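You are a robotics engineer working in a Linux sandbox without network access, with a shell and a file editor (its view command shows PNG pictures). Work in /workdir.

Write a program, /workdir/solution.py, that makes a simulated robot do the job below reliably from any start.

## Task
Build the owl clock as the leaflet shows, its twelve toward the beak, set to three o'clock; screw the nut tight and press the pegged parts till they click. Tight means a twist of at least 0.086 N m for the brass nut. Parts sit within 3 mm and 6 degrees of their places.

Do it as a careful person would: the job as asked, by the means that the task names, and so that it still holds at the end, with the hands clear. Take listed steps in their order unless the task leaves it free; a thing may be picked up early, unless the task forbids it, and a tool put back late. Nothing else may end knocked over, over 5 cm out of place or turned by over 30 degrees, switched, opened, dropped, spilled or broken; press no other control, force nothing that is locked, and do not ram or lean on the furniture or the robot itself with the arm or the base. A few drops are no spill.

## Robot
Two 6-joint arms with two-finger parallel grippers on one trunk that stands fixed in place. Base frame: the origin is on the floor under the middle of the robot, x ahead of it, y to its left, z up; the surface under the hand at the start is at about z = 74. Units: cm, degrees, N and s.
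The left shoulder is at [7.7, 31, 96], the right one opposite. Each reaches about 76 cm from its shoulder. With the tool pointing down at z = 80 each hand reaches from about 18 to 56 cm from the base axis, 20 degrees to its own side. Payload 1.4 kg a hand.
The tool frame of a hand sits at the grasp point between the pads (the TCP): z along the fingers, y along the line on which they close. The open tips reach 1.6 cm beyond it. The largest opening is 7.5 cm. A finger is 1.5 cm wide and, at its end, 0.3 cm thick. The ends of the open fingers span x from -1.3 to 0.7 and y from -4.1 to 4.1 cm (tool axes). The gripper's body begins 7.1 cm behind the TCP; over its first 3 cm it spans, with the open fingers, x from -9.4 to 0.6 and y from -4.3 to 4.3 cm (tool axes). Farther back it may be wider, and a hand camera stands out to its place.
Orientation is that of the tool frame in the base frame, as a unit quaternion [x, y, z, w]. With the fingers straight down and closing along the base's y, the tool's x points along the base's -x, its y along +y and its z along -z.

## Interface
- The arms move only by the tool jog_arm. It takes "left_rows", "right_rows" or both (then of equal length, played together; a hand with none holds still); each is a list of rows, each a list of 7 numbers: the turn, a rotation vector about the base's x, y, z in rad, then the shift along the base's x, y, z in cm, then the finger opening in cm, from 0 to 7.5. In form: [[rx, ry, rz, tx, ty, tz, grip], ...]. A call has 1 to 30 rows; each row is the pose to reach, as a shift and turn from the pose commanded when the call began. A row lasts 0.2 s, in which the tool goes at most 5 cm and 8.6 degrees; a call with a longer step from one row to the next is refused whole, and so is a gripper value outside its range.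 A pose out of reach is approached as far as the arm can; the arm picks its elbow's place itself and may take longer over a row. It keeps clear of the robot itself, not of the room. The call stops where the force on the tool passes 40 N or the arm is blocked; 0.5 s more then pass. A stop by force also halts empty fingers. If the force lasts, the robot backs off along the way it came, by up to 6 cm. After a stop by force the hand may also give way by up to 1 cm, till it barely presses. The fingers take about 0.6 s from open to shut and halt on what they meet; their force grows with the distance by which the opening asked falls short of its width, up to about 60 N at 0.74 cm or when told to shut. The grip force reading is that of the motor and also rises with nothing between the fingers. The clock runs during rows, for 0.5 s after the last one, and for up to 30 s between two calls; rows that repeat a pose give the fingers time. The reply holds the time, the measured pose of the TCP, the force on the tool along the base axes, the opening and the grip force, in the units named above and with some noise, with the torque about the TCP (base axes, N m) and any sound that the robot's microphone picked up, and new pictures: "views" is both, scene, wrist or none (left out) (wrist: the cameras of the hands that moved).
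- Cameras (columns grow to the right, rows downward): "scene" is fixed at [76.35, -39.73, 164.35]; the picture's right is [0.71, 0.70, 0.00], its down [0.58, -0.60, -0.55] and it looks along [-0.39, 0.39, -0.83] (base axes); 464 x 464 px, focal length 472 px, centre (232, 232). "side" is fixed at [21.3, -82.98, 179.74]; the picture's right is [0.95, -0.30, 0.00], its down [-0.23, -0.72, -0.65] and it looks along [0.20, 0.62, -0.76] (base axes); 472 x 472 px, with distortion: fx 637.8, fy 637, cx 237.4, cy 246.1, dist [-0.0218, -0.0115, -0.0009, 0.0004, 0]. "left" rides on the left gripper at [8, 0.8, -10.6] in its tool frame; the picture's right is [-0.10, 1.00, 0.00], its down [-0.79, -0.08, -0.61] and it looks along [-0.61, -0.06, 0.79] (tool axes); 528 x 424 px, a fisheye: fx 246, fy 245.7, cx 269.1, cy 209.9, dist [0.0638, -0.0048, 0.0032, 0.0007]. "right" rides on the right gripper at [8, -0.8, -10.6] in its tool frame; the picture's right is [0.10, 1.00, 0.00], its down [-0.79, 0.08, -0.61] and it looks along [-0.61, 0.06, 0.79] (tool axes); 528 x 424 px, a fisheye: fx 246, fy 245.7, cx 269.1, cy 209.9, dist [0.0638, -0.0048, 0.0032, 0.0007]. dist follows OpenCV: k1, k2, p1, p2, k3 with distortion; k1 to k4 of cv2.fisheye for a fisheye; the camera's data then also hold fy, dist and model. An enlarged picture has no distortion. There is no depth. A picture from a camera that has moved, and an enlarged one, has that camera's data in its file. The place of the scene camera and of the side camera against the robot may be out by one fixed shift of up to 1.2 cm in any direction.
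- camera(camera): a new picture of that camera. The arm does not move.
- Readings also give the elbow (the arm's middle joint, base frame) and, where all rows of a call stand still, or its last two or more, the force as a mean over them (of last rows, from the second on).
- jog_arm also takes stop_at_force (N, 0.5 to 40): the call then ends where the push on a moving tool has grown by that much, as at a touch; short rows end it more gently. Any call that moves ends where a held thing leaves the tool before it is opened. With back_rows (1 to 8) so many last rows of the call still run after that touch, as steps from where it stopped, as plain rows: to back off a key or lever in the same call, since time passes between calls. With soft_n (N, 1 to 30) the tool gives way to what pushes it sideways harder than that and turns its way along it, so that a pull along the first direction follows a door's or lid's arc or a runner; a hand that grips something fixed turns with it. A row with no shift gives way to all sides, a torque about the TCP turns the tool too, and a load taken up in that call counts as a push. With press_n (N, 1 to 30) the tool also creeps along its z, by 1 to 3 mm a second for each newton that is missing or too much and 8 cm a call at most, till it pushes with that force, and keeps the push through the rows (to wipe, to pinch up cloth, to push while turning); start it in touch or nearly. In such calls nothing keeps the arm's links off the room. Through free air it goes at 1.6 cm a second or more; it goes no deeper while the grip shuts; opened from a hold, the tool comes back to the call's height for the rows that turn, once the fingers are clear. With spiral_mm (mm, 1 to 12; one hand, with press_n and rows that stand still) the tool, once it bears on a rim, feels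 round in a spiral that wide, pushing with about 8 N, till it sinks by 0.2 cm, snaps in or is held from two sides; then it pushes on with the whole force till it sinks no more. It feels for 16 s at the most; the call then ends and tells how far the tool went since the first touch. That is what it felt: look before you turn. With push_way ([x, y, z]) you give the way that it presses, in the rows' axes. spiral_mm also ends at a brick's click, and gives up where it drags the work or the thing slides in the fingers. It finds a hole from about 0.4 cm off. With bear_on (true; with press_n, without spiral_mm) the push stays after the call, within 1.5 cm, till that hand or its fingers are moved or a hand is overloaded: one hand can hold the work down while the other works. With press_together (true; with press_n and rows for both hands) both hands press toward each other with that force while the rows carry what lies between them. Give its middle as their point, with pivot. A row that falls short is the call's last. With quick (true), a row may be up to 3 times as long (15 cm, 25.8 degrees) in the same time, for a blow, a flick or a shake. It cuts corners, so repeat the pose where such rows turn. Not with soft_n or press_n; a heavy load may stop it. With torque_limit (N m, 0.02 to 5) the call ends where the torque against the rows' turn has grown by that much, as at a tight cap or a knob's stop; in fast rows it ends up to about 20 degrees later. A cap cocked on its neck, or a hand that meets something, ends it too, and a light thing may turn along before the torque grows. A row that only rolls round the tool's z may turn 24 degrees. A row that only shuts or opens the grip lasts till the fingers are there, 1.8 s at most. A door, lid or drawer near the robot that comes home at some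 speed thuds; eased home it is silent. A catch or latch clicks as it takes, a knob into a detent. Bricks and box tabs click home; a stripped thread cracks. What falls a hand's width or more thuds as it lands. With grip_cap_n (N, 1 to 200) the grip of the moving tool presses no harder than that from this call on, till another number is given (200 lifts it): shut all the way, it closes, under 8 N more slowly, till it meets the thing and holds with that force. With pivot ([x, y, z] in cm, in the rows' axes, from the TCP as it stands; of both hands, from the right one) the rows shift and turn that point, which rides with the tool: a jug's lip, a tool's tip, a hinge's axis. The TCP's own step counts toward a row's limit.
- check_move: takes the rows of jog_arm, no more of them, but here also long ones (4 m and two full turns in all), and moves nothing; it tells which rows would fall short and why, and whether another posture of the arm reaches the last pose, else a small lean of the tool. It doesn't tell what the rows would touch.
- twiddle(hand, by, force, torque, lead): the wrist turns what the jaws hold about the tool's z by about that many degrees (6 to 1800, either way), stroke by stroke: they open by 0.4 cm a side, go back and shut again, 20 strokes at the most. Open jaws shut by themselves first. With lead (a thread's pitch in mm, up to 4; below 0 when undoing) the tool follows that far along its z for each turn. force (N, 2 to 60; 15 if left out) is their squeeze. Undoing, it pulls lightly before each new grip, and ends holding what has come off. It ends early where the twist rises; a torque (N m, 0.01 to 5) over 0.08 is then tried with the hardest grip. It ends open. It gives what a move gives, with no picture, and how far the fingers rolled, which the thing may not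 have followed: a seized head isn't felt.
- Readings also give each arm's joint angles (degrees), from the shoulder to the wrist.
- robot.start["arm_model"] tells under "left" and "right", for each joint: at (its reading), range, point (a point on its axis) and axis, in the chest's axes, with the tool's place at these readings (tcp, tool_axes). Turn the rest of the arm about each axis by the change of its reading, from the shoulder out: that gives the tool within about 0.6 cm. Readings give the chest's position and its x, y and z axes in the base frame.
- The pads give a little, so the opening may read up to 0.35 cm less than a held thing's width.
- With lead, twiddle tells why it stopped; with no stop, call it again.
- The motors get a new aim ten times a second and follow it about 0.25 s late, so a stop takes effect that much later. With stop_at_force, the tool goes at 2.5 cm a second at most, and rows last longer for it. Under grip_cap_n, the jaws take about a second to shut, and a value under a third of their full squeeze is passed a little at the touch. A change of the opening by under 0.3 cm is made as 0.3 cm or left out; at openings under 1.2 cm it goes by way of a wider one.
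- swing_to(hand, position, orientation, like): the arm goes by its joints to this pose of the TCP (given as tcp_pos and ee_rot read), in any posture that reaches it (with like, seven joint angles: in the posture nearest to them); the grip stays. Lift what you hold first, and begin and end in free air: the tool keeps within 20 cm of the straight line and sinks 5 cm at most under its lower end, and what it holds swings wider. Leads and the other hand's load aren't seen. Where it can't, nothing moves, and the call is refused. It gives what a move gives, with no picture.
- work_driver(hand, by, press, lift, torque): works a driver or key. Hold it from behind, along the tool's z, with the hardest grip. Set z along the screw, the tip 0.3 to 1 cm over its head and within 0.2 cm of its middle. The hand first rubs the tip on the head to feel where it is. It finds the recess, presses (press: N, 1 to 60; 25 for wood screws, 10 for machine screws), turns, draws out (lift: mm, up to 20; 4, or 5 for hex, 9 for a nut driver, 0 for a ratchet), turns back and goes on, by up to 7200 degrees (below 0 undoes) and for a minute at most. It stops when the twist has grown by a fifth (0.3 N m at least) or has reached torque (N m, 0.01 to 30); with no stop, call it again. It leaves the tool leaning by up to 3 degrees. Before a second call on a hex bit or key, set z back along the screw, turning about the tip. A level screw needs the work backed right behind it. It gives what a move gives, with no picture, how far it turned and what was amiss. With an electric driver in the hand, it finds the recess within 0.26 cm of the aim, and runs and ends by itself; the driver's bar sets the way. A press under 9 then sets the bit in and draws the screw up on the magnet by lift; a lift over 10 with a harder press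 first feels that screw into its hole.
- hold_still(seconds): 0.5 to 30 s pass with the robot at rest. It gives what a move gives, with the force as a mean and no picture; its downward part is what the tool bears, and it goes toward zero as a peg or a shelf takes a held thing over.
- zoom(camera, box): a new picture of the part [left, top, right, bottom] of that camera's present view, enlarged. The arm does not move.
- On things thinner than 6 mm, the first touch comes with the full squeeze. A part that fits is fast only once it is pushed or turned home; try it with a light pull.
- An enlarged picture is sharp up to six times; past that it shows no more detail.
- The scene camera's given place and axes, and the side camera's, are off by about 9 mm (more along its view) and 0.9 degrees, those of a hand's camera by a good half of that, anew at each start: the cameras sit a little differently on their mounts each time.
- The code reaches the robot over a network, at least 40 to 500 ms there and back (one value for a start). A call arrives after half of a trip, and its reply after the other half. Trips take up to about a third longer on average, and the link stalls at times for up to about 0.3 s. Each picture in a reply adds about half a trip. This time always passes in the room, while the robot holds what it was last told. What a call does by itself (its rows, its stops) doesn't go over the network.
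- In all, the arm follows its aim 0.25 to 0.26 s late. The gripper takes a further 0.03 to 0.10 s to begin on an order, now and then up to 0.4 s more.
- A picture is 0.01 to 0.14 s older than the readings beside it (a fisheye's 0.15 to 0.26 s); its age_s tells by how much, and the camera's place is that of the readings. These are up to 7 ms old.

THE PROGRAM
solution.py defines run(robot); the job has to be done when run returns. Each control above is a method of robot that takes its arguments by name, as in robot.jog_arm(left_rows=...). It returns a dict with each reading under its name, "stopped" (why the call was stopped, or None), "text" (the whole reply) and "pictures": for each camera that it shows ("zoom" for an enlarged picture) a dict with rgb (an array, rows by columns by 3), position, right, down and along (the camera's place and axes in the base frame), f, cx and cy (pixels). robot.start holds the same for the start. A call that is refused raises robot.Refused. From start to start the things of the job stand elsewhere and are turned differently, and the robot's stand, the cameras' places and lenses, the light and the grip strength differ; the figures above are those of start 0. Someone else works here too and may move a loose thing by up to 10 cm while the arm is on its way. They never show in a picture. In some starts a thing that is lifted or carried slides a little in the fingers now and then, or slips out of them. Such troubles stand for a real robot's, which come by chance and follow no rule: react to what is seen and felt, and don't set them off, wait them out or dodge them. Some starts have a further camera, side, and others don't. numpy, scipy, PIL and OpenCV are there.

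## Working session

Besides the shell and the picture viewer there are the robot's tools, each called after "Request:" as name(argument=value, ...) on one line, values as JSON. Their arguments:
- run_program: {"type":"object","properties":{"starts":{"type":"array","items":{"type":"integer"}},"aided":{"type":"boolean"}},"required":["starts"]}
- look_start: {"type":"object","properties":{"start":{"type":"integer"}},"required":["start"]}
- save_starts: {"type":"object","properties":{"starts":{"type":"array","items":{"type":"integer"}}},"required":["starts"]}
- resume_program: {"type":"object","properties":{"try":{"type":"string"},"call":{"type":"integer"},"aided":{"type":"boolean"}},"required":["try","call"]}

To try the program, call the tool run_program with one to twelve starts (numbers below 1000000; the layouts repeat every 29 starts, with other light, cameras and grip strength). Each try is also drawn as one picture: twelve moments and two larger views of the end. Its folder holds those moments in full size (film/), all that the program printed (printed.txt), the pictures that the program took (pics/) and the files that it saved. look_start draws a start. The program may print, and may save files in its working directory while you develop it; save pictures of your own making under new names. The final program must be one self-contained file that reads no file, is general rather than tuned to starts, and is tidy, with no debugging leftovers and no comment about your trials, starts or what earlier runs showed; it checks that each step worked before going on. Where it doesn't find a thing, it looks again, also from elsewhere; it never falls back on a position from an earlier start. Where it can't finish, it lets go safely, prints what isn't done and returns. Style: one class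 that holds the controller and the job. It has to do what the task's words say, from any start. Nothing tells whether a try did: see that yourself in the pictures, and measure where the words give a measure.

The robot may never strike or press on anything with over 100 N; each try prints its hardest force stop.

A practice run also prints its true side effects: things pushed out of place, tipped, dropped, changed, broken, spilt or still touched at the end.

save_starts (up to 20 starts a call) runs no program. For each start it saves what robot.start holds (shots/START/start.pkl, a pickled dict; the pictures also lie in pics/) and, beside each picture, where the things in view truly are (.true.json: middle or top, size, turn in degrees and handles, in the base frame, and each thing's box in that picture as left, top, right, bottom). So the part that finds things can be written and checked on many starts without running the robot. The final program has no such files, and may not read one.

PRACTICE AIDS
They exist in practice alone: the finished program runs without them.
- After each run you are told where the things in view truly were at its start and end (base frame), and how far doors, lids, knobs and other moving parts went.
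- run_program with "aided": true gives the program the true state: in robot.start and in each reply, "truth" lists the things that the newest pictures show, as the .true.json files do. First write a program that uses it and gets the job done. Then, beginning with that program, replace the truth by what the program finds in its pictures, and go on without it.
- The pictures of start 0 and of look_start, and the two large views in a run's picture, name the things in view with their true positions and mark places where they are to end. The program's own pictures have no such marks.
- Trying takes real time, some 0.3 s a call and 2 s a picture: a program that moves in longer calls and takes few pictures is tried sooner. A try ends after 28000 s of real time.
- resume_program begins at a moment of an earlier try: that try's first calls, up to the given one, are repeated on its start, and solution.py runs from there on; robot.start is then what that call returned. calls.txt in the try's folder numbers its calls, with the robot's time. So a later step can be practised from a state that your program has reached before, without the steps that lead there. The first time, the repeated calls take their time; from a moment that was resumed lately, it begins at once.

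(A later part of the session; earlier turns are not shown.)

```bash
cd /workdir && cat src/a_geometry.py src/b_models.py src/c_pictures.py src/c_task.py
```

```text
"""Builds the owl clock with two soft arms, guided by the hand cameras.

Every thing has a small model made of convex solids. Fitting a model's edges to a picture gives
its pose; a Kalman filter joins these fits into the places of the things and the errors of the
arms. Units: cm, rad and N, unless a name says degrees.
"""
import contextlib
import itertools
from types import SimpleNamespace as Record

import cv2
import numpy as np
from scipy.spatial import ConvexHull
from scipy.spatial.transform import Rotation

DEG = np.pi / 180
TABLE = 74.0
HANDS = ('left', 'right')


# ------------------------------------------------------------------ poses

def unit(v):
    return v / (np.linalg.norm(v, axis=-1, keepdims=True) + 1e-12)


def wrap(angle):
    return (angle + np.pi) % (2 * np.pi) - np.pi


def pose(shift=(0, 0, 0), turn=(0, 0, 0)):
    """A 4x4 pose from a shift and a rotation vector or matrix."""
    turn = np.asarray(turn, float)
    T = np.eye(4)
    T[:3, :3] = turn if turn.ndim == 2 else cv2.Rodrigues(turn)[0]
    T[:3, 3] = shift
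    return T


def spin(axis, angle):
    """Poses that turn about the x (0), y (1) or z (2) axis; the angle may be an array."""
    i, j = (axis + 1) % 3, (axis + 2) % 3
    T = np.zeros(np.shape(angle) + (4, 4)) + np.eye(4)
    T[..., i, i] = T[..., j, j] = np.cos(angle)
    T[..., j, i] = np.sin(angle)
    T[..., i, j] = -T[..., j, i]
    return T


def flat(x=0., y=0., z=0., yaw=0.):
    T = spin(2, yaw)
    T[:3, 3] = x, y, z
    return T


def inverse(T):
    return pose(-T[:3, :3].T @ T[:3, 3], T[:3, :3].T)


def apply(T, points):
    return np.asarray(points, float) @ T[:3, :3].T + T[:3, 3]


def turn_of(R):
    return Rotation.from_matrix(R[:3, :3]).as_rotvec()


def yaw_of(T):
    return np.arctan2(T[1, 0], T[0, 0])


def bearing(start, end):
    """The level direction from one point to another."""
    return np.arctan2(end[1] - start[1], end[0] - start[0])


def nudge(T, step):
    """T moved by a shift and a turn given in its own axes."""
    return T @ pose(step[:3], step[3:])


def step_between(A, B):
    """The step with which nudge takes A to B."""
    D = inverse(A) @ B
    return np.r_[D[:3, 3], turn_of(D)]


def raised(T, height):
    return flat(z=height) @ T


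# ------------------------------------------------------------------ the arm's geometry

DOWN = np.diag([-1., 1, -1, 1])
SHOULDER_OFFSET, UPPER_ARM, FOREARM, ELBOW_BEND, WRIST_LINK = 2.0, 26.4, 25.224, 13.761 * DEG, 7.4
WRIST_IN_TOOL = np.array([-4.4, 0, -16.63])


def forward(shoulder, q):
    """The tool's pose at the joint angles q."""
    pitch = np.cumsum(q[1:4]) - [0, ELBOW_BEND, 0]
    links = np.array([UPPER_ARM, FOREARM, WRIST_LINK])
    T = spin(1, pitch[2] - np.pi) @ spin(0, q[4] - np.pi / 2) @ spin(2, q[5]) @ DOWN
    T[:3, 3] = [SHOULDER_OFFSET + links @ np.sin(pitch), 0, links @ np.cos(pitch)] - T[:3, :3] @ WRIST_IN_TOOL
    return flat(*shoulder, -q[0]) @ T


def backward(shoulder, T):
    """Joint angles for one tool pose or many, and by how many cm each lies within reach."""
    wrist = T[..., :3, 3] + T[..., :3, :3] @ WRIST_IN_TOOL - shoulder
    q1 = -np.arctan2(wrist[..., 1], wrist[..., 0])
    M = spin(2, q1) @ T @ DOWN
    pitch = np.pi + np.arctan2(M[..., 0, 2], M[..., 2, 2])
    q5 = np.pi / 2 - np.arcsin(np.clip(M[..., 1, 2], -1, 1))
    q6 = np.arctan2(M[..., 1, 0], M[..., 1, 1])
    out = np.hypot(wrist[..., 0], wrist[..., 1]) - SHOULDER_OFFSET - WRIST_LINK * np.sin(pitch)
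    up = wrist[..., 2] - WRIST_LINK * np.cos(pitch)
    span = np.hypot(out, up)
    bend = np.arccos(np.clip((span ** 2 - UPPER_ARM ** 2 - FOREARM ** 2) / (2 * UPPER_ARM * FOREARM), -1, .999))
    q2 = np.arctan2(out, up) - np.arctan2(FOREARM * np.sin(bend), UPPER_ARM + FOREARM * np.cos(bend))
    q3 = bend + ELBOW_BEND
    return np.stack([q1, q2, q3, pitch - q2 - q3, q5, q6], -1), UPPER_ARM + FOREARM - span


def upright(x, y, z, yaw=0., lean=0.):
    """A tool pose pointing down, its fingers leaning forward in the direction yaw."""
    return flat(x, y, z, yaw) @ spin(1, -lean) @ DOWN


# ------------------------------------------------------------------ models of the things

def oval(x, y, a, b=None, n=32):
    t = (np.arange(n) + .5) * 2 * np.pi / n
    k = 2 / (1 + np.cos(np.pi / n))
    return np.c_[x + a * k * np.cos(t), y + (b or a) * k * np.sin(t)]


def circle(radius, n=32):
    return oval(0, 0, radius, n=n)


def box(x, y, a, b=None):
    return np.array([[1, 1], [-1, 1], [-1, -1], [1, -1]]) * [a, b or a] + [x, y]


def mirrored(*outlines):
    half = np.vstack(outlines)
    return np.vstack([half, half * [-1, 1]])


def stack(outline, *levels):
    """The corners of an outline repeated at some heights; a level (z, k) also scales it by k."""
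    outline = np.asarray(outline, float)
    middle = (outline.max(0) + outline.min(0)) / 2
    levels = [level if isinstance(level, tuple) else (level, 1.) for level in levels]
    return np.vstack([np.c_[middle + (outline - middle) * k, np.full(len(outline), z)] for z, k in levels])


def solid(tint, corners, lines='outline', pitch=.15, opaque=True):
    """A convex solid with sample points along its edges.

    lines says which edges show: its 'outline', the rim of its 'top', the mouth of a 'hole', or
    the 'waist' of a recess.
    """
    corners = np.asarray(corners, float)
    hull = ConvexHull(corners)
    normals = hull.equations[:, :3]
    face, corner = np.divmod(np.arange(3 * len(normals)), 3)
    other = hull.neighbors[face, corner]
    sharp = (face < other) & ((normals[face] * normals[other]).sum(1) < .999999)
    face, corner, other = face[sharp], corner[sharp], other[sharp]
    start, end = (corners[hull.simplices[face, (corner + k) % 3]] for k in (1, 2))
    swap = normals[face, 2] > normals[other, 2]
    lower, upper = np.where(swap, other, face), np.where(swap, face, other)
    counts = np.ceil(np.linalg.norm(end - start, axis=1) / pitch).astype(int).clip(1)
    edge = np.repeat(np.arange(len(counts)), counts)
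    share = (np.concatenate([np.arange(n) for n in counts]) + .5) / counts[edge]
    planes = np.unique(hull.equations.round(6), axis=0)
    middle = (corners.max(0) + corners.min(0)) / 2
    return Record(tint=tint, lines=lines, corners=corners, planes=planes, middle=middle,
                  opaque=opaque and lines in ('outline', 'top'),
                  radius=np.linalg.norm(corners - middle, axis=1).max(),
                  points=start[edge] + (end - start)[edge] * share[:, None], along=unit(end - start)[edge],
                  lower=normals[lower][edge], upper=normals[upper][edge])


def middle_of(model):
    corners = np.vstack([body.corners for body in model])[:, :2]
    return (corners.max(0) + corners.min(0)) / 2


def hole(tint, outline, z):
    return solid(tint, stack(outline, z - .01, z), 'hole')


def board_model():
    ear = np.vstack([oval(8.2, 17.96, .43, n=16), [[8.82, 12], [4., 15.4]]])
    plates = oval(0, 0, 11.8, 10.5, 64), oval(0, 11, 9.2, 5.8, 48), ear, ear * [-1, 1]
    model = [solid('blue', stack(outline, 0, 1.2), 'top', .5) for outline in plates]
    walls = [box(0, -2.87, 3.02, .15)]
    pegs = [stack(box(0, 8.3, .34), 1.2, 1.8, (2.1, .8))]
    for side in (-1, 1):
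        walls += [box(side * 2.87, 0, .15, 2.72), box(side * 1.97, 2.87, 1.05, .15)]
        pegs += [stack(oval(side * 8.8, y, .28, n=12), 1.2, 1.87, (2.1, .8)) for y in (2.6, -1.2)]
        pegs += [stack(box(side * 3.4, -8.1, .34), 1.2, 1.8, (2.1, .8)),
                 stack(oval(side * 3.6, 11.5, .385, n=12), 1.2, 2.7, (2.9, .8))]
    return (model + [solid('warm', stack(wall, 1.2, 1.83), pitch=.4) for wall in walls]
            + [solid('warm', peg, pitch=.2) for peg in pegs])


def hand_model(tint, widths, lengths, bore):
    blade = mirrored([[widths[0], .5], [widths[1], lengths[0]], [.02, lengths[1]]])
    return [solid(tint, stack(circle(.787), 0, .74, (.8, .93))), solid(tint, stack(blade, 0, .25)),
            hole('light', circle(bore, 12), .8)]


def gripper_model(gap):
    """The two fingers, in the tool's frame."""
    knee = [[.796, 0, -1.222], [.796, .753, -1.222], [-2.398, 0, -1.222], [-2.398, .376, -1.222]]
    tip = [[.779, .009, 1.47], [.779, .279, 1.47], [-.292, .009, 1.508], [-.292, .279, 1.508], [-1.378, 0, .272]]
    root = [[.6, .2, -7], [.864, 3.106, -7], [-7.473, .396, -7], [-3, 3, -7]]
    return [solid('dark', (np.array(corners) + [0, gap / 2, 0]) * [1, side, 1], pitch=pitch)
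            for side in (-1, 1) for corners, pitch in ((tip + knee, .1), (knee + root, .4))]


GRIPPER_BODY = [solid('dark', stack(box(-4.4, 0, 5, 5), -25, -7.1), pitch=9)]

# A part's origin lies under its hole, and its y axis points to the owl's head when it is in place.
MODELS = dict(
    board=board_model(),
    wing=[solid('navy', stack(np.vstack([oval(0, 1.702, 1.794, 2.396), oval(0, -.763, 1.739, 2.871),
                                         oval(0, -5.406, .288, n=12)]), 0, .9), pitch=.25),
          hole('light', oval(0, 1.9, .336, n=12), .9), hole('light', oval(0, -1.9, .336, n=12), .9)],
    foot=[solid('warm', stack(mirrored(oval(.974, .806, .287, n=12), oval(1.484, -.809, .287, n=12)), 0, .9)),
          *[solid('warm', stack(oval(x, -1.197, .588, n=20), 0, .83)) for x in (-1.246, 0, 1.246)],
          hole('light', box(0, 0, .392), .9)],
    beak=[solid('warm', stack(mirrored(oval(1.187, .705, .178, n=12), oval(0, -1.754, .178, n=12)), 0, 1.2)),
          hole('light', box(0, 0, .392), 1.2)],
    eye=[solid('white', stack(circle(2.6, 48), 0, .9), 'top', .2), hole('white', circle(.426, 16), .9)],
    pupil=[solid('dark', stack(circle(1.193), 0, .92, (1.13, .85), (1.3, .55), (1.4, .1)))],
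    movement=[solid('dark', stack(box(0, 0, 2.55), 0, 1.6), pitch=.25),
              solid('white', stack(box(0, 3.25, .77, .7), .3, 1.), 'top'),
              solid('brass', stack(circle(.495, 16), 1.6, 2.66, (2.9, .8)), pitch=.1),
              solid('any', stack(circle(.29, 12), 2.9, 3.65, (3.74, .8)), pitch=.1),
              solid('brass', stack(circle(.176, 12), 3.74, 5.01, (5.2, .6)), pitch=.1)],
    face=[solid('warm', stack(circle(6.104, 64), 0, 1.23, (1.4, .972)), pitch=.4, opaque=False),
          solid('warm', stack(circle(5.507, 64), .382, 1.259), 'waist', .4),
          solid('red', stack([[0, 3.198], [.573, 2.231], [-.573, 2.231]], .382, .39), 'top', .1, opaque=False),
          hole('white', circle(.548, 16), .382), solid(None, stack(circle(6.), 0, .36), pitch=9)],
    nut=[solid('brass', stack(circle(1.21), (0, .941), .578, (.8, .91)), pitch=.3),
         hole('any', circle(1.1), .8), hole('any', circle(.53, 16), .8)],
    hour=hand_model('dark', (.393, .56), (2.296, 3.474), .299),
    minute=hand_model('red', (.298, .422), (3.784, 4.961), .197),
    cap=[solid('brass', stack(circle(.647), 0, .697, (1.1, .609)), pitch=.1)])
TWELVE_MARK = 2
SHAFT_ABOVE_FACE = MODELS['movement'][2:] + [solid(None, stack(circle(3), 1.5, 2.), pitch=9)]
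ROUND, POINTERS = ('eye', 'pupil', 'nut', 'cap'), ('hour', 'minute')


# ------------------------------------------------------------------ pictures

TINTS = dict(
    blue=lambda r, g, b: (b - r) / (r + b + 300) * 4,
    warm=lambda r, g, b: (r - b) / (r + b + 20) * 2,
    brass=lambda r, g, b: (g - b) / (g + b + 20) * 2,
    red=lambda r, g, b: (r - g) / (r + g + 20) * 2,
    navy=lambda r, g, b: -np.log(r + g + 40) * 1.5,
    dark=lambda r, g, b: -np.log(np.maximum(np.maximum(r, g), b) + 20),
    light=lambda r, g, b: np.log(np.maximum(np.maximum(r, g), b) + 20),
    any=lambda r, g, b: np.log(r + g + b + 60),
    white=lambda r, g, b: np.log(np.minimum(np.minimum(r, g), b) + 20) * 2)


def tone(tint, colours):
    """A measure that is higher on a solid of this tint than beside it; 'any' may also be lower."""
    return TINTS[tint](*np.moveaxis(colours, -1, 0))


def contrast(tint, within, beside):
    return np.abs(within - beside) if tint == 'any' else within - beside


def fisheye_radius(picture, angle):
    return angle * np.polyval([*picture['dist'][::-1], 1], angle ** 2)


def project(picture, points):
    """The pixels at which points, given in the camera's frame, show."""
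    focal = [picture['f'], picture.get('fy', picture['f'])]
    if picture.get('model') == 'fisheye':
        aside = np.linalg.norm(points[..., :2], axis=-1, keepdims=True) + 1e-9
        plane = points[..., :2] / aside * fisheye_radius(picture, np.arctan2(aside, points[..., 2:]))
    else:
        plane = points[..., :2] / np.maximum(points[..., 2:], 1e-3)
    return plane * focal + [picture['cx'], picture['cy']]


def rays(picture, pixels):
    """The directions in which pixels look, in the camera's frame."""
    plane = (pixels - np.array([picture['cx'], picture['cy']])) / [picture['f'], picture.get('fy', picture['f'])]
    aside = np.linalg.norm(plane, axis=-1, keepdims=True) + 1e-9
    if picture.get('model') == 'fisheye':
        angles = np.linspace(0, 1.7, 400)
        angle = np.interp(aside, fisheye_radius(picture, angles), angles)
    else:
        angle = np.arctan(aside)
    return np.concatenate([plane / aside * np.sin(angle), np.cos(angle)], -1)


def sample(image, pixels):
    pixels = (pixels - .5).astype('f4')
    return cv2.remap(image, pixels[..., 0], pixels[..., 1], cv2.INTER_LINEAR, borderMode=cv2.BORDER_REPLICATE)


def inside(picture, points, border=4):
    pixels = project(picture, points)
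    size = np.array(picture['rgb'].shape[1::-1])
    ahead = points[..., 2] > .3 * np.linalg.norm(points, axis=-1)
    return ahead & (pixels > border).all(-1) & (pixels < size - border).all(-1)


def hidden_by(body, eye, points, margin, also_behind=False):
    """Which lines of sight from the eye to the points pass through a solid grown by the margin."""
    length = np.linalg.norm(points - eye, axis=1)
    way = (points - eye) / length[:, None]
    near = np.linalg.norm(np.cross(way, body.middle - eye), axis=1) < body.radius + 2 * max(margin, 0)
    hidden = np.zeros(len(points), bool)
    if near.any():
        rate = way[near] @ body.planes[:, :3].T
        depth = (margin - body.planes[:, 3] - body.planes[:, :3] @ eye) / np.where(np.abs(rate) < 1e-9, 1e-9, rate)
        enter, leave = np.where(rate < 0, depth, 0).max(1), np.where(rate >= 0, depth, 1e9).min(1)
        hidden[near] = (enter < leave) & (also_behind | (enter < length[near] - 2.5 * max(margin, 0) - .02))
    return hidden


def subset(record, keep):
    return Record(**{name: values[keep] for name, values in vars(record).items()})


def visible_edges(picture, model, T, screens=()):
    """The edge points of a model at T that show past the screens (model, pose, margin).

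    All poses are given in the camera's frame.
    """
    eye = inverse(T)[:3, 3]
    parts = []
    for index, body in enumerate(model):
        if body.tint is None:
            continue
        lower, upper = (((eye - body.points) * normal).sum(1) > 0 for normal in (body.lower, body.upper))
        top = (body.upper[:, 2] > .999) & upper
        recess = body.lines in ('hole', 'waist')
< truncated lines 353-393 >
...th'], lines + k * along[:, None]) for k in (-1, 0, 1)) / 3
    drop = np.zeros((len(pixels), len(offsets) - 2 * pad))
    for index in np.unique(edges.body):
        own, tint = edges.body == index, model[index].tint
        tones = tone(tint, colours[own])
        drop[own] = contrast(tint, tones[:, pad - 3:-pad - 3], tones[:, pad + 3:-pad + 3])
    best = (drop * np.exp(-.5 * (offsets[pad:-pad] / (.9 * reach)) ** 2)).argmax(1)
    row = np.arange(len(pixels))
    clearness = np.clip(drop[row, best] / .12 - 1, 0, 1)
    change = unit(colours[row, best + pad + 4] - colours[row, best + pad - 4])
    slope = np.maximum((np.gradient(colours, axis=1) * change[:, None]).sum(2), 0) ** 2
    shift = offsets[best + pad]
    for _ in range(3):
        weight = slope * np.exp(-.5 * ((offsets - shift[:, None]) / 1.3) ** 2)
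        shift = (weight * offsets).sum(1) / (weight.sum(1) + 1e-9)
    return pixels + shift[:, None] * normal, normal, clearness


def fit_edges(picture, model, guess, spread, screens=(), start=None, reaches=(10, 6, 4, 3)):
    """Fits a model's pose to a picture; spread is the covariance of the step from the guess.

    Returns the pose, the step, what the picture alone tells of it (information and evidence),
    and the share of the edge points that lie on an edge.
    """
    prior = np.linalg.inv(spread)
    step = np.zeros(6) if start is None else step_between(guess, start)
    for reach in reaches:
        T = nudge(guess, step)
        edges = visible_edges(picture, model, T, screens)
        if len(edges.body) < 8:
            return Record(pose=T, step=step, score=0., count=0, edges=edges, good=np.zeros(len(edges.body), bool))
        found, normal, clearness = find_edges(picture, model, edges, T, reach)
        misses = [((project(picture, apply(nudge(guess, step + change), edges.points)) - found) * normal).sum(1)
                  for change in np.vstack([np.zeros(6), 1e-4 * np.eye(6)])]
        miss, slope = misses[0], (np.array(misses[1:]) - misses[0]).T / 1e-4
        noise = np.hypot(.4, .012 * picture['f'] / np.linalg.norm(apply(T, edges.points), axis=1))
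        change = np.zeros(6)
        for blur in np.geomspace(.7 * reach, max(.3, reach / 7), 6):
            scale = np.maximum(blur, 1.3 * noise)
            weight = clearness / (1 + ((miss + slope @ change) / scale) ** 2) ** 2
            weight = weight * min(1., 40 / max(weight.sum(), 1e-9)) / (noise * scale / 1.3)
            information = slope.T @ (slope * weight[:, None])
            change = -np.linalg.solve(information + prior, slope.T @ (weight * miss) + prior @ step)
        step = step + change
    good = (np.abs(miss + slope @ change) < 2.4 * noise) & (clearness > .5)
    return Record(pose=nudge(guess, step), step=step, information=information, evidence=(information + prior) @ step,
                  score=good.mean(), count=good.sum(), edges=edges, good=good)


def search_plane(picture, model, guess, span, turns=(0.,), screens=()):
    """The pose, shifted by up to span in the guess's own plane and turned, whose edges stand out most."""
    size = picture['f'] / np.linalg.norm(guess[:3, 3])
    pitch = max(span / 14, 1 / size)
    gap = max(1.3, pitch * size)
    blurred = cv2.GaussianBlur(picture['smooth'], (0, 0), gap / 2)
    tones = {tint: tone(tint, blurred) for tint in {body.tint for body in model} - {None}}
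    line = np.arange(-span, span + pitch / 2, pitch)
    shifts = np.array([(x, y, 0) for x in line for y in line])
    middle = flat(*middle_of(model))
    best = -1., guess
    for turn in turns:
        T = guess @ middle @ flat(yaw=turn) @ inverse(middle)
        edges = visible_edges(picture, model, T, screens)
        edges = subset(edges, slice(None, None, 1 + len(edges.body) // 120))
        if len(edges.body) < 8:
            continue
        normal = gap * edge_normals(picture, edges, T)[2]
        pixels = project(picture, apply(T, edges.points) + (shifts @ guess[:3, :3].T)[:, None])
        merit = np.zeros(len(shifts))
        for index in np.unique(edges.body):
            own, tint = edges.body == index, model[index].tint
            drop = contrast(tint, *(sample(tones[tint], pixels[:, own] + side * normal[own]) for side in (-1, 1)))
            merit += np.clip(drop / .3, -.7, 1).sum(1) / len(own)
        if merit.max() > best[0]:
            best = merit.max(), pose(guess[:3, :3] @ shifts[merit.argmax()]) @ T
    return best[1]


def tab_marks(picture, T, screens):
    """For each quarter turn of the movement at T, how sharp the picture is where its tab would be.

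    The shiny tab may take on the table's colour. Only on the far side can it also lack a bright edge.
    """
    body, tab, *shaft = MODELS['movement']
    light = tone('any', picture['smooth'])
    size = picture['f'] / np.linalg.norm(T[:3, 3])
    sharp = np.abs(cv2.GaussianBlur(light, (0, 0), .025 * size) - cv2.GaussianBlur(light, (0, 0), .06 * size))
    sharp = cv2.dilate(sharp, np.ones((int(.25 * size) + 1,) * 2))
    marks = np.zeros(4)
    for quarter in range(4):
        turned = T @ flat(yaw=quarter * np.pi / 2)
        points = apply(turned, visible_edges(picture, [tab], turned).points)
        for model, place, margin in [([body, *shaft], T, 0), *screens]:
            back = inverse(place)
            for other in model:
                points = points[~hidden_by(other, back[:3, 3], apply(back, points), .3 + margin, True)]
        if len(points) > 3:
            marks[quarter] = np.percentile(sample(sharp, project(picture, points)[None]), 80)
        eye = inverse(turned)[:3, 3]
        if eye[1] < -abs(eye[0]) or len(points) <= 3:
            marks[quarter] = max(marks[quarter], .02)
    return marks


# ------------------------------------------------------------------ the table seen from above

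MAP_CELL, MAP_CORNER, MAP_SHAPE = .2, np.array([0, -75]), (475, 825)
MAP_POINTS = np.dstack([*(np.indices(MAP_SHAPE) * MAP_CELL + MAP_CORNER[:, None, None]), np.full(MAP_SHAPE, TABLE + .5)])
# Each part's colour, and the area in square cm that it takes up in a slanting view.
LOOKS = dict(wing=('navy', 27), foot=('warm', 12), beak=('warm', 8.5), eye=('white', 20), pupil=('dark', 6.2),
             movement=('dark', 33), face=('warm', 135), nut=('warm', 5.4), hour=('dark', 5.2), minute=('warm', 6.4),
             cap=('warm', 2.2))


def map_cells(points):
    cells = np.round((points[..., :2] - MAP_CORNER) / MAP_CELL).astype(int)
    return np.clip(cells, 0, np.array(MAP_SHAPE) - 1)


def grown(mask, width):
    size = 2 * int(round(width / MAP_CELL)) + 1
    return cv2.dilate(mask, cv2.getStructuringElement(cv2.MORPH_ELLIPSE, (size, size)))


def covered(picture, screens):
    """The pixels that the screens take up."""
    mask = np.zeros(picture['rgb'].shape[:2], 'u1')
    for model, place, _ in screens:
        for body in model:
            points = apply(place, np.vstack([body.points, body.corners]))
            points = points[points[:, 2] > .5]
            if len(points) > 2:
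                cv2.fillConvexPoly(mask, cv2.convexHull(project(picture, points).astype('i4')), 255)
    return cv2.dilate(mask, np.ones((7, 7)))


def top_view(picture, camera, screens):
    """Maps of where the picture shows bare table and each colour of the things, past the screens."""
    points = apply(inverse(camera), MAP_POINTS)
    pixels = project(picture, points)
    shown = inside(picture, points) & (sample(covered(picture, screens), pixels) == 0)
    shown &= np.linalg.norm(points, axis=2) < 64
    colours = sample(picture['smooth'], pixels) + 5
    grey = shown & (np.ptp(colours, axis=2) < .3 * colours.max(2)) & (np.abs(MAP_POINTS[..., 0] - 48) < 20)
    table = usual = np.median(colours[grey], axis=0) if grey.any() else np.full(3, 150.)
    for limit in (.25, .15, .1):
        ratio = colours / table
        bare = (shown & (np.abs(ratio.mean(2) - 1) < limit) & (np.ptp(ratio, axis=2) < .1)).astype('f4')[::5, ::5, None]
        total = cv2.GaussianBlur(np.dstack([colours[::5, ::5] * bare, bare]), (0, 0), 4) + 1e-3 * np.r_[usual, 1]
        table = cv2.resize(total[..., :3] / total[..., 3:], MAP_SHAPE[::-1])
    r, g, b = np.moveaxis(colours / table - 1, -1, 0)
    masks = dict(shown=shown, bare=(np.abs(g) < .2) & (np.abs(r - b) < .13), blue=(b - r > .35) & (g > -.33),
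                 navy=(b - r > .14) & (g < -.33), dark=(g < -.36) & (np.abs(r - b) < .14),
                 white=np.minimum(r, b) > .21, warm=r - b > .2)
    return {name: (mask & shown).astype('u1') for name, mask in masks.items()}


def find_board(view):
    """The level pose at which the board, less dial and eyes, covers most blue and least bare table, or None."""
    gain = ((view['blue'] | view['navy']).astype('f4') - view['bare'])[::2, ::2]
    shapes = [(plate.corners, 1.) for plate in MODELS['board'][:4]]
    shapes += [(stack(oval(*disc), 0), 0.) for disc in ((0, 0, 6.5), (3.6, 11.5, 2.8), (-3.6, 11.5, 2.8))]
    best = 70 / (2 * MAP_CELL) ** 2, None
    for yaw in np.arange(0, 360, 4) * DEG:
        outline = np.zeros((105, 105), 'f4')
        for corners, weight in shapes:
            cells = apply(flat(yaw=yaw), corners)[:, 1::-1] / (2 * MAP_CELL) + 52.5
            cv2.fillConvexPoly(outline, cv2.convexHull(cells.astype('i4')), weight)
        _, merit, _, (column, row) = cv2.minMaxLoc(cv2.filter2D(gain, -1, outline, borderType=cv2.BORDER_CONSTANT))
        if merit > best[0]:
            best = merit, flat(*MAP_POINTS[2 * row, 2 * column, :2], TABLE, yaw)
    return best[1]


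def find_blobs(view):
    """Patches of one colour: the middle of each, the kinds that it may be, and whether it lies free."""
    ground = view['bare'] | view['blue']
    blobs = []
    for colour in ('navy', 'dark', 'white', 'warm'):
        closed = cv2.morphologyEx(view[colour], cv2.MORPH_CLOSE, np.ones((3, 3)))
        for contour in cv2.findContours(closed, cv2.RETR_LIST, cv2.CHAIN_APPROX_NONE)[0]:
            area = (len(contour) / 2 - cv2.contourArea(contour, True)) * MAP_CELL ** 2
            kinds = [kind for kind, (own, usual) in LOOKS.items() if own == colour and .3 < area / usual < 2.2]
            if not kinds:
                continue
            low, high = np.maximum(contour.min(0)[0] - 8, 0), contour.max(0)[0] + 9
            window = slice(low[1], high[1]), slice(low[0], high[0])
            patch = cv2.drawContours(np.zeros_like(ground[window]), [contour - low], 0, 1, cv2.FILLED)
            ring = grown(patch, 1.4) > grown(patch, .7)
            shown = view['shown'][window][ring]
            free = shown.mean() > .6 and ground[window][ring].sum() > .7 * shown.sum()
            blobs.append(Record(middle=MAP_POINTS[window][patch > 0].mean(0), kinds=kinds, area=area, free=free))
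    return blobs


# ------------------------------------------------------------------ grasps and places

def grasp_table(kind):
    """Ways to hold a part: the point between the pads, the fingers' heading, the width, the
    heights between which the pads bear, and a cost."""
    def ways(x, y, headings, width, low, high, cost=0.):
        return [Record(x=x, y=y, heading=h * DEG, width=width, low=low, high=high, cost=cost) for h in headings]

    any_way = range(0, 360, 15)
    if kind == 'board':
        return ways(0, 0, (90, 270), 6.04, 1.35, 1.83) + ways(2, 0, (0,), 6.04, 1.35, 1.83) + ways(-2, 0, (180,), 6.04, 1.35, 1.83)
    if kind == 'wing':
        return ways(0, 0, (90, 270), 3.53, .17, .9)
    if kind == 'foot':
        return ways(0, -.35, (0, 180), 2.88, .17, .85) + ways(0, -1.05, (90, 270), 3.66, .17, .85, 1)
    if kind == 'beak':
        return (ways(0, -.53, (0, 180), 2.81, .2, 1.2, .3) + ways(-.22, .24, (64.3, 244.3), 2.49, .2, 1.2)
                + ways(.22, .24, (115.7, 295.7), 2.49, .2, 1.2))
    if kind == 'movement':
        return ways(0, 0, (90, 270), 5.1, 1.12, 1.6) + ways(0, 0, any_way, .99, 1.75, 2.7, 3)
    if kind == 'face':
        return [way for h in any_way for side in (-90, 90)
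                for way in ways(5.8 * np.cos(h * DEG), 5.8 * np.sin(h * DEG), [h + side], .6, .58, 1.3)]
    if kind in POINTERS:
        return [way for h in any_way for across in [abs(np.cos(h * DEG))]
                for way in (ways(0, 0, [h], 1.57, .17, .75, across) if across < .6 else ways(0, 0, [h], 1.57, .36, .75, 3))]
    width, high = dict(eye=(5.2, .9), pupil=(2.39, .95), nut=(2.4, .75), cap=(1.29, .75))[kind]
    return ways(0, 0, any_way, width, .17, high)


def tool_on_part(way, lean):
    """The tool's pose in the part's frame, with the pads' bearing patch centred on the grasp point."""
    profile = np.array([[.796, 0, -1.222], [.779, 0, 1.47], [-.292, 0, 1.508], [-1.378, 0, .272]])
    ahead, _, up = apply(upright(0, 0, 0, lean=lean), profile).T
    tip = up.argmin()
    level = up[tip] + .6 * (way.high - way.low)
    middle = (np.interp(level, up[tip::-1], ahead[tip::-1]) + np.interp(level, up[tip:], ahead[tip:])) / 2
    return flat(way.x, way.y, way.low, way.heading) @ upright(-middle, 0, -up[tip], lean=lean)


LEANS = np.array([0, 8, 16, 24, 32, 39, 45, 51]) * DEG
GRASPS = {kind: [Record(**vars(way), lean=lean, tool=tool_on_part(way, lean))
                 for way in grasp_table(kind) for lean in LEANS] for kind in MODELS}


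def touch_table(x, y, z, gap):
    """Ways to set the fingertips on a point of a part."""
    ways = [Record(x=x, y=y, heading=heading * DEG, width=gap, low=z, high=z) for heading in range(0, 360, 15)]
    return [Record(**vars(way), lean=lean, tool=tool_on_part(way, lean)) for way in ways for lean in LEANS]


SHAFT_TOP = 6.4


def step(kind, x, y, z, top=SHAFT_TOP, yaw=0.):
    """A part's place on the board, the height of the peg or shaft over which it has to pass, how
    far off it may land, how high above its place it may stop at first, and whether it clicks home."""
    return Record(kind=kind, place=flat(x, y, z, yaw), top=top, part=None, tried=[],
                  clicks=kind not in ('eye', 'face', 'nut'), stop=dict(eye=.2, face=.3, nut=.95).get(kind, .5),
                  slack=dict(movement=.13, face=.25, nut=.2, minute=.09, cap=.09).get(kind, .11))


def leaflet_steps():
    return [step('wing', 8.8, .7, 1.2, 2.1), step('wing', -8.8, .7, 1.2, 2.1),
            step('foot', 3.4, -8.1, 1.2, 2.1), step('foot', -3.4, -8.1, 1.2, 2.1),
            step('beak', 0, 8.3, 1.2, 2.1),
            step('eye', 3.6, 11.5, 1.2, 2.9), step('eye', -3.6, 11.5, 1.2, 2.9),
            step('pupil', 3.6, 11.5, 2.1, 2.9), step('pupil', -3.6, 11.5, 2.1, 2.9),
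            step('movement', 0, 0, 1.2, 1.83), step('face', 0, 0, 2.8), step('nut', 0, 0, 3.2),
            step('hour', 0, 0, 4.1, yaw=-90 * DEG), step('minute', 0, 0, 4.95), step('cap', 0, 0, 5.8)]


# For a press from above: the height of a part's top, and the opening that straddles its peg or shaft.
TOPS = dict(wing=(.9, 1.2), foot=(.9, 1.), beak=(1.2, 0.), eye=(.9, 2.), pupil=(1.37, 0.), movement=(1.6, 3.4),
            hour=(.8, .8), minute=(.8, .7), cap=(1.1, 0.))
```

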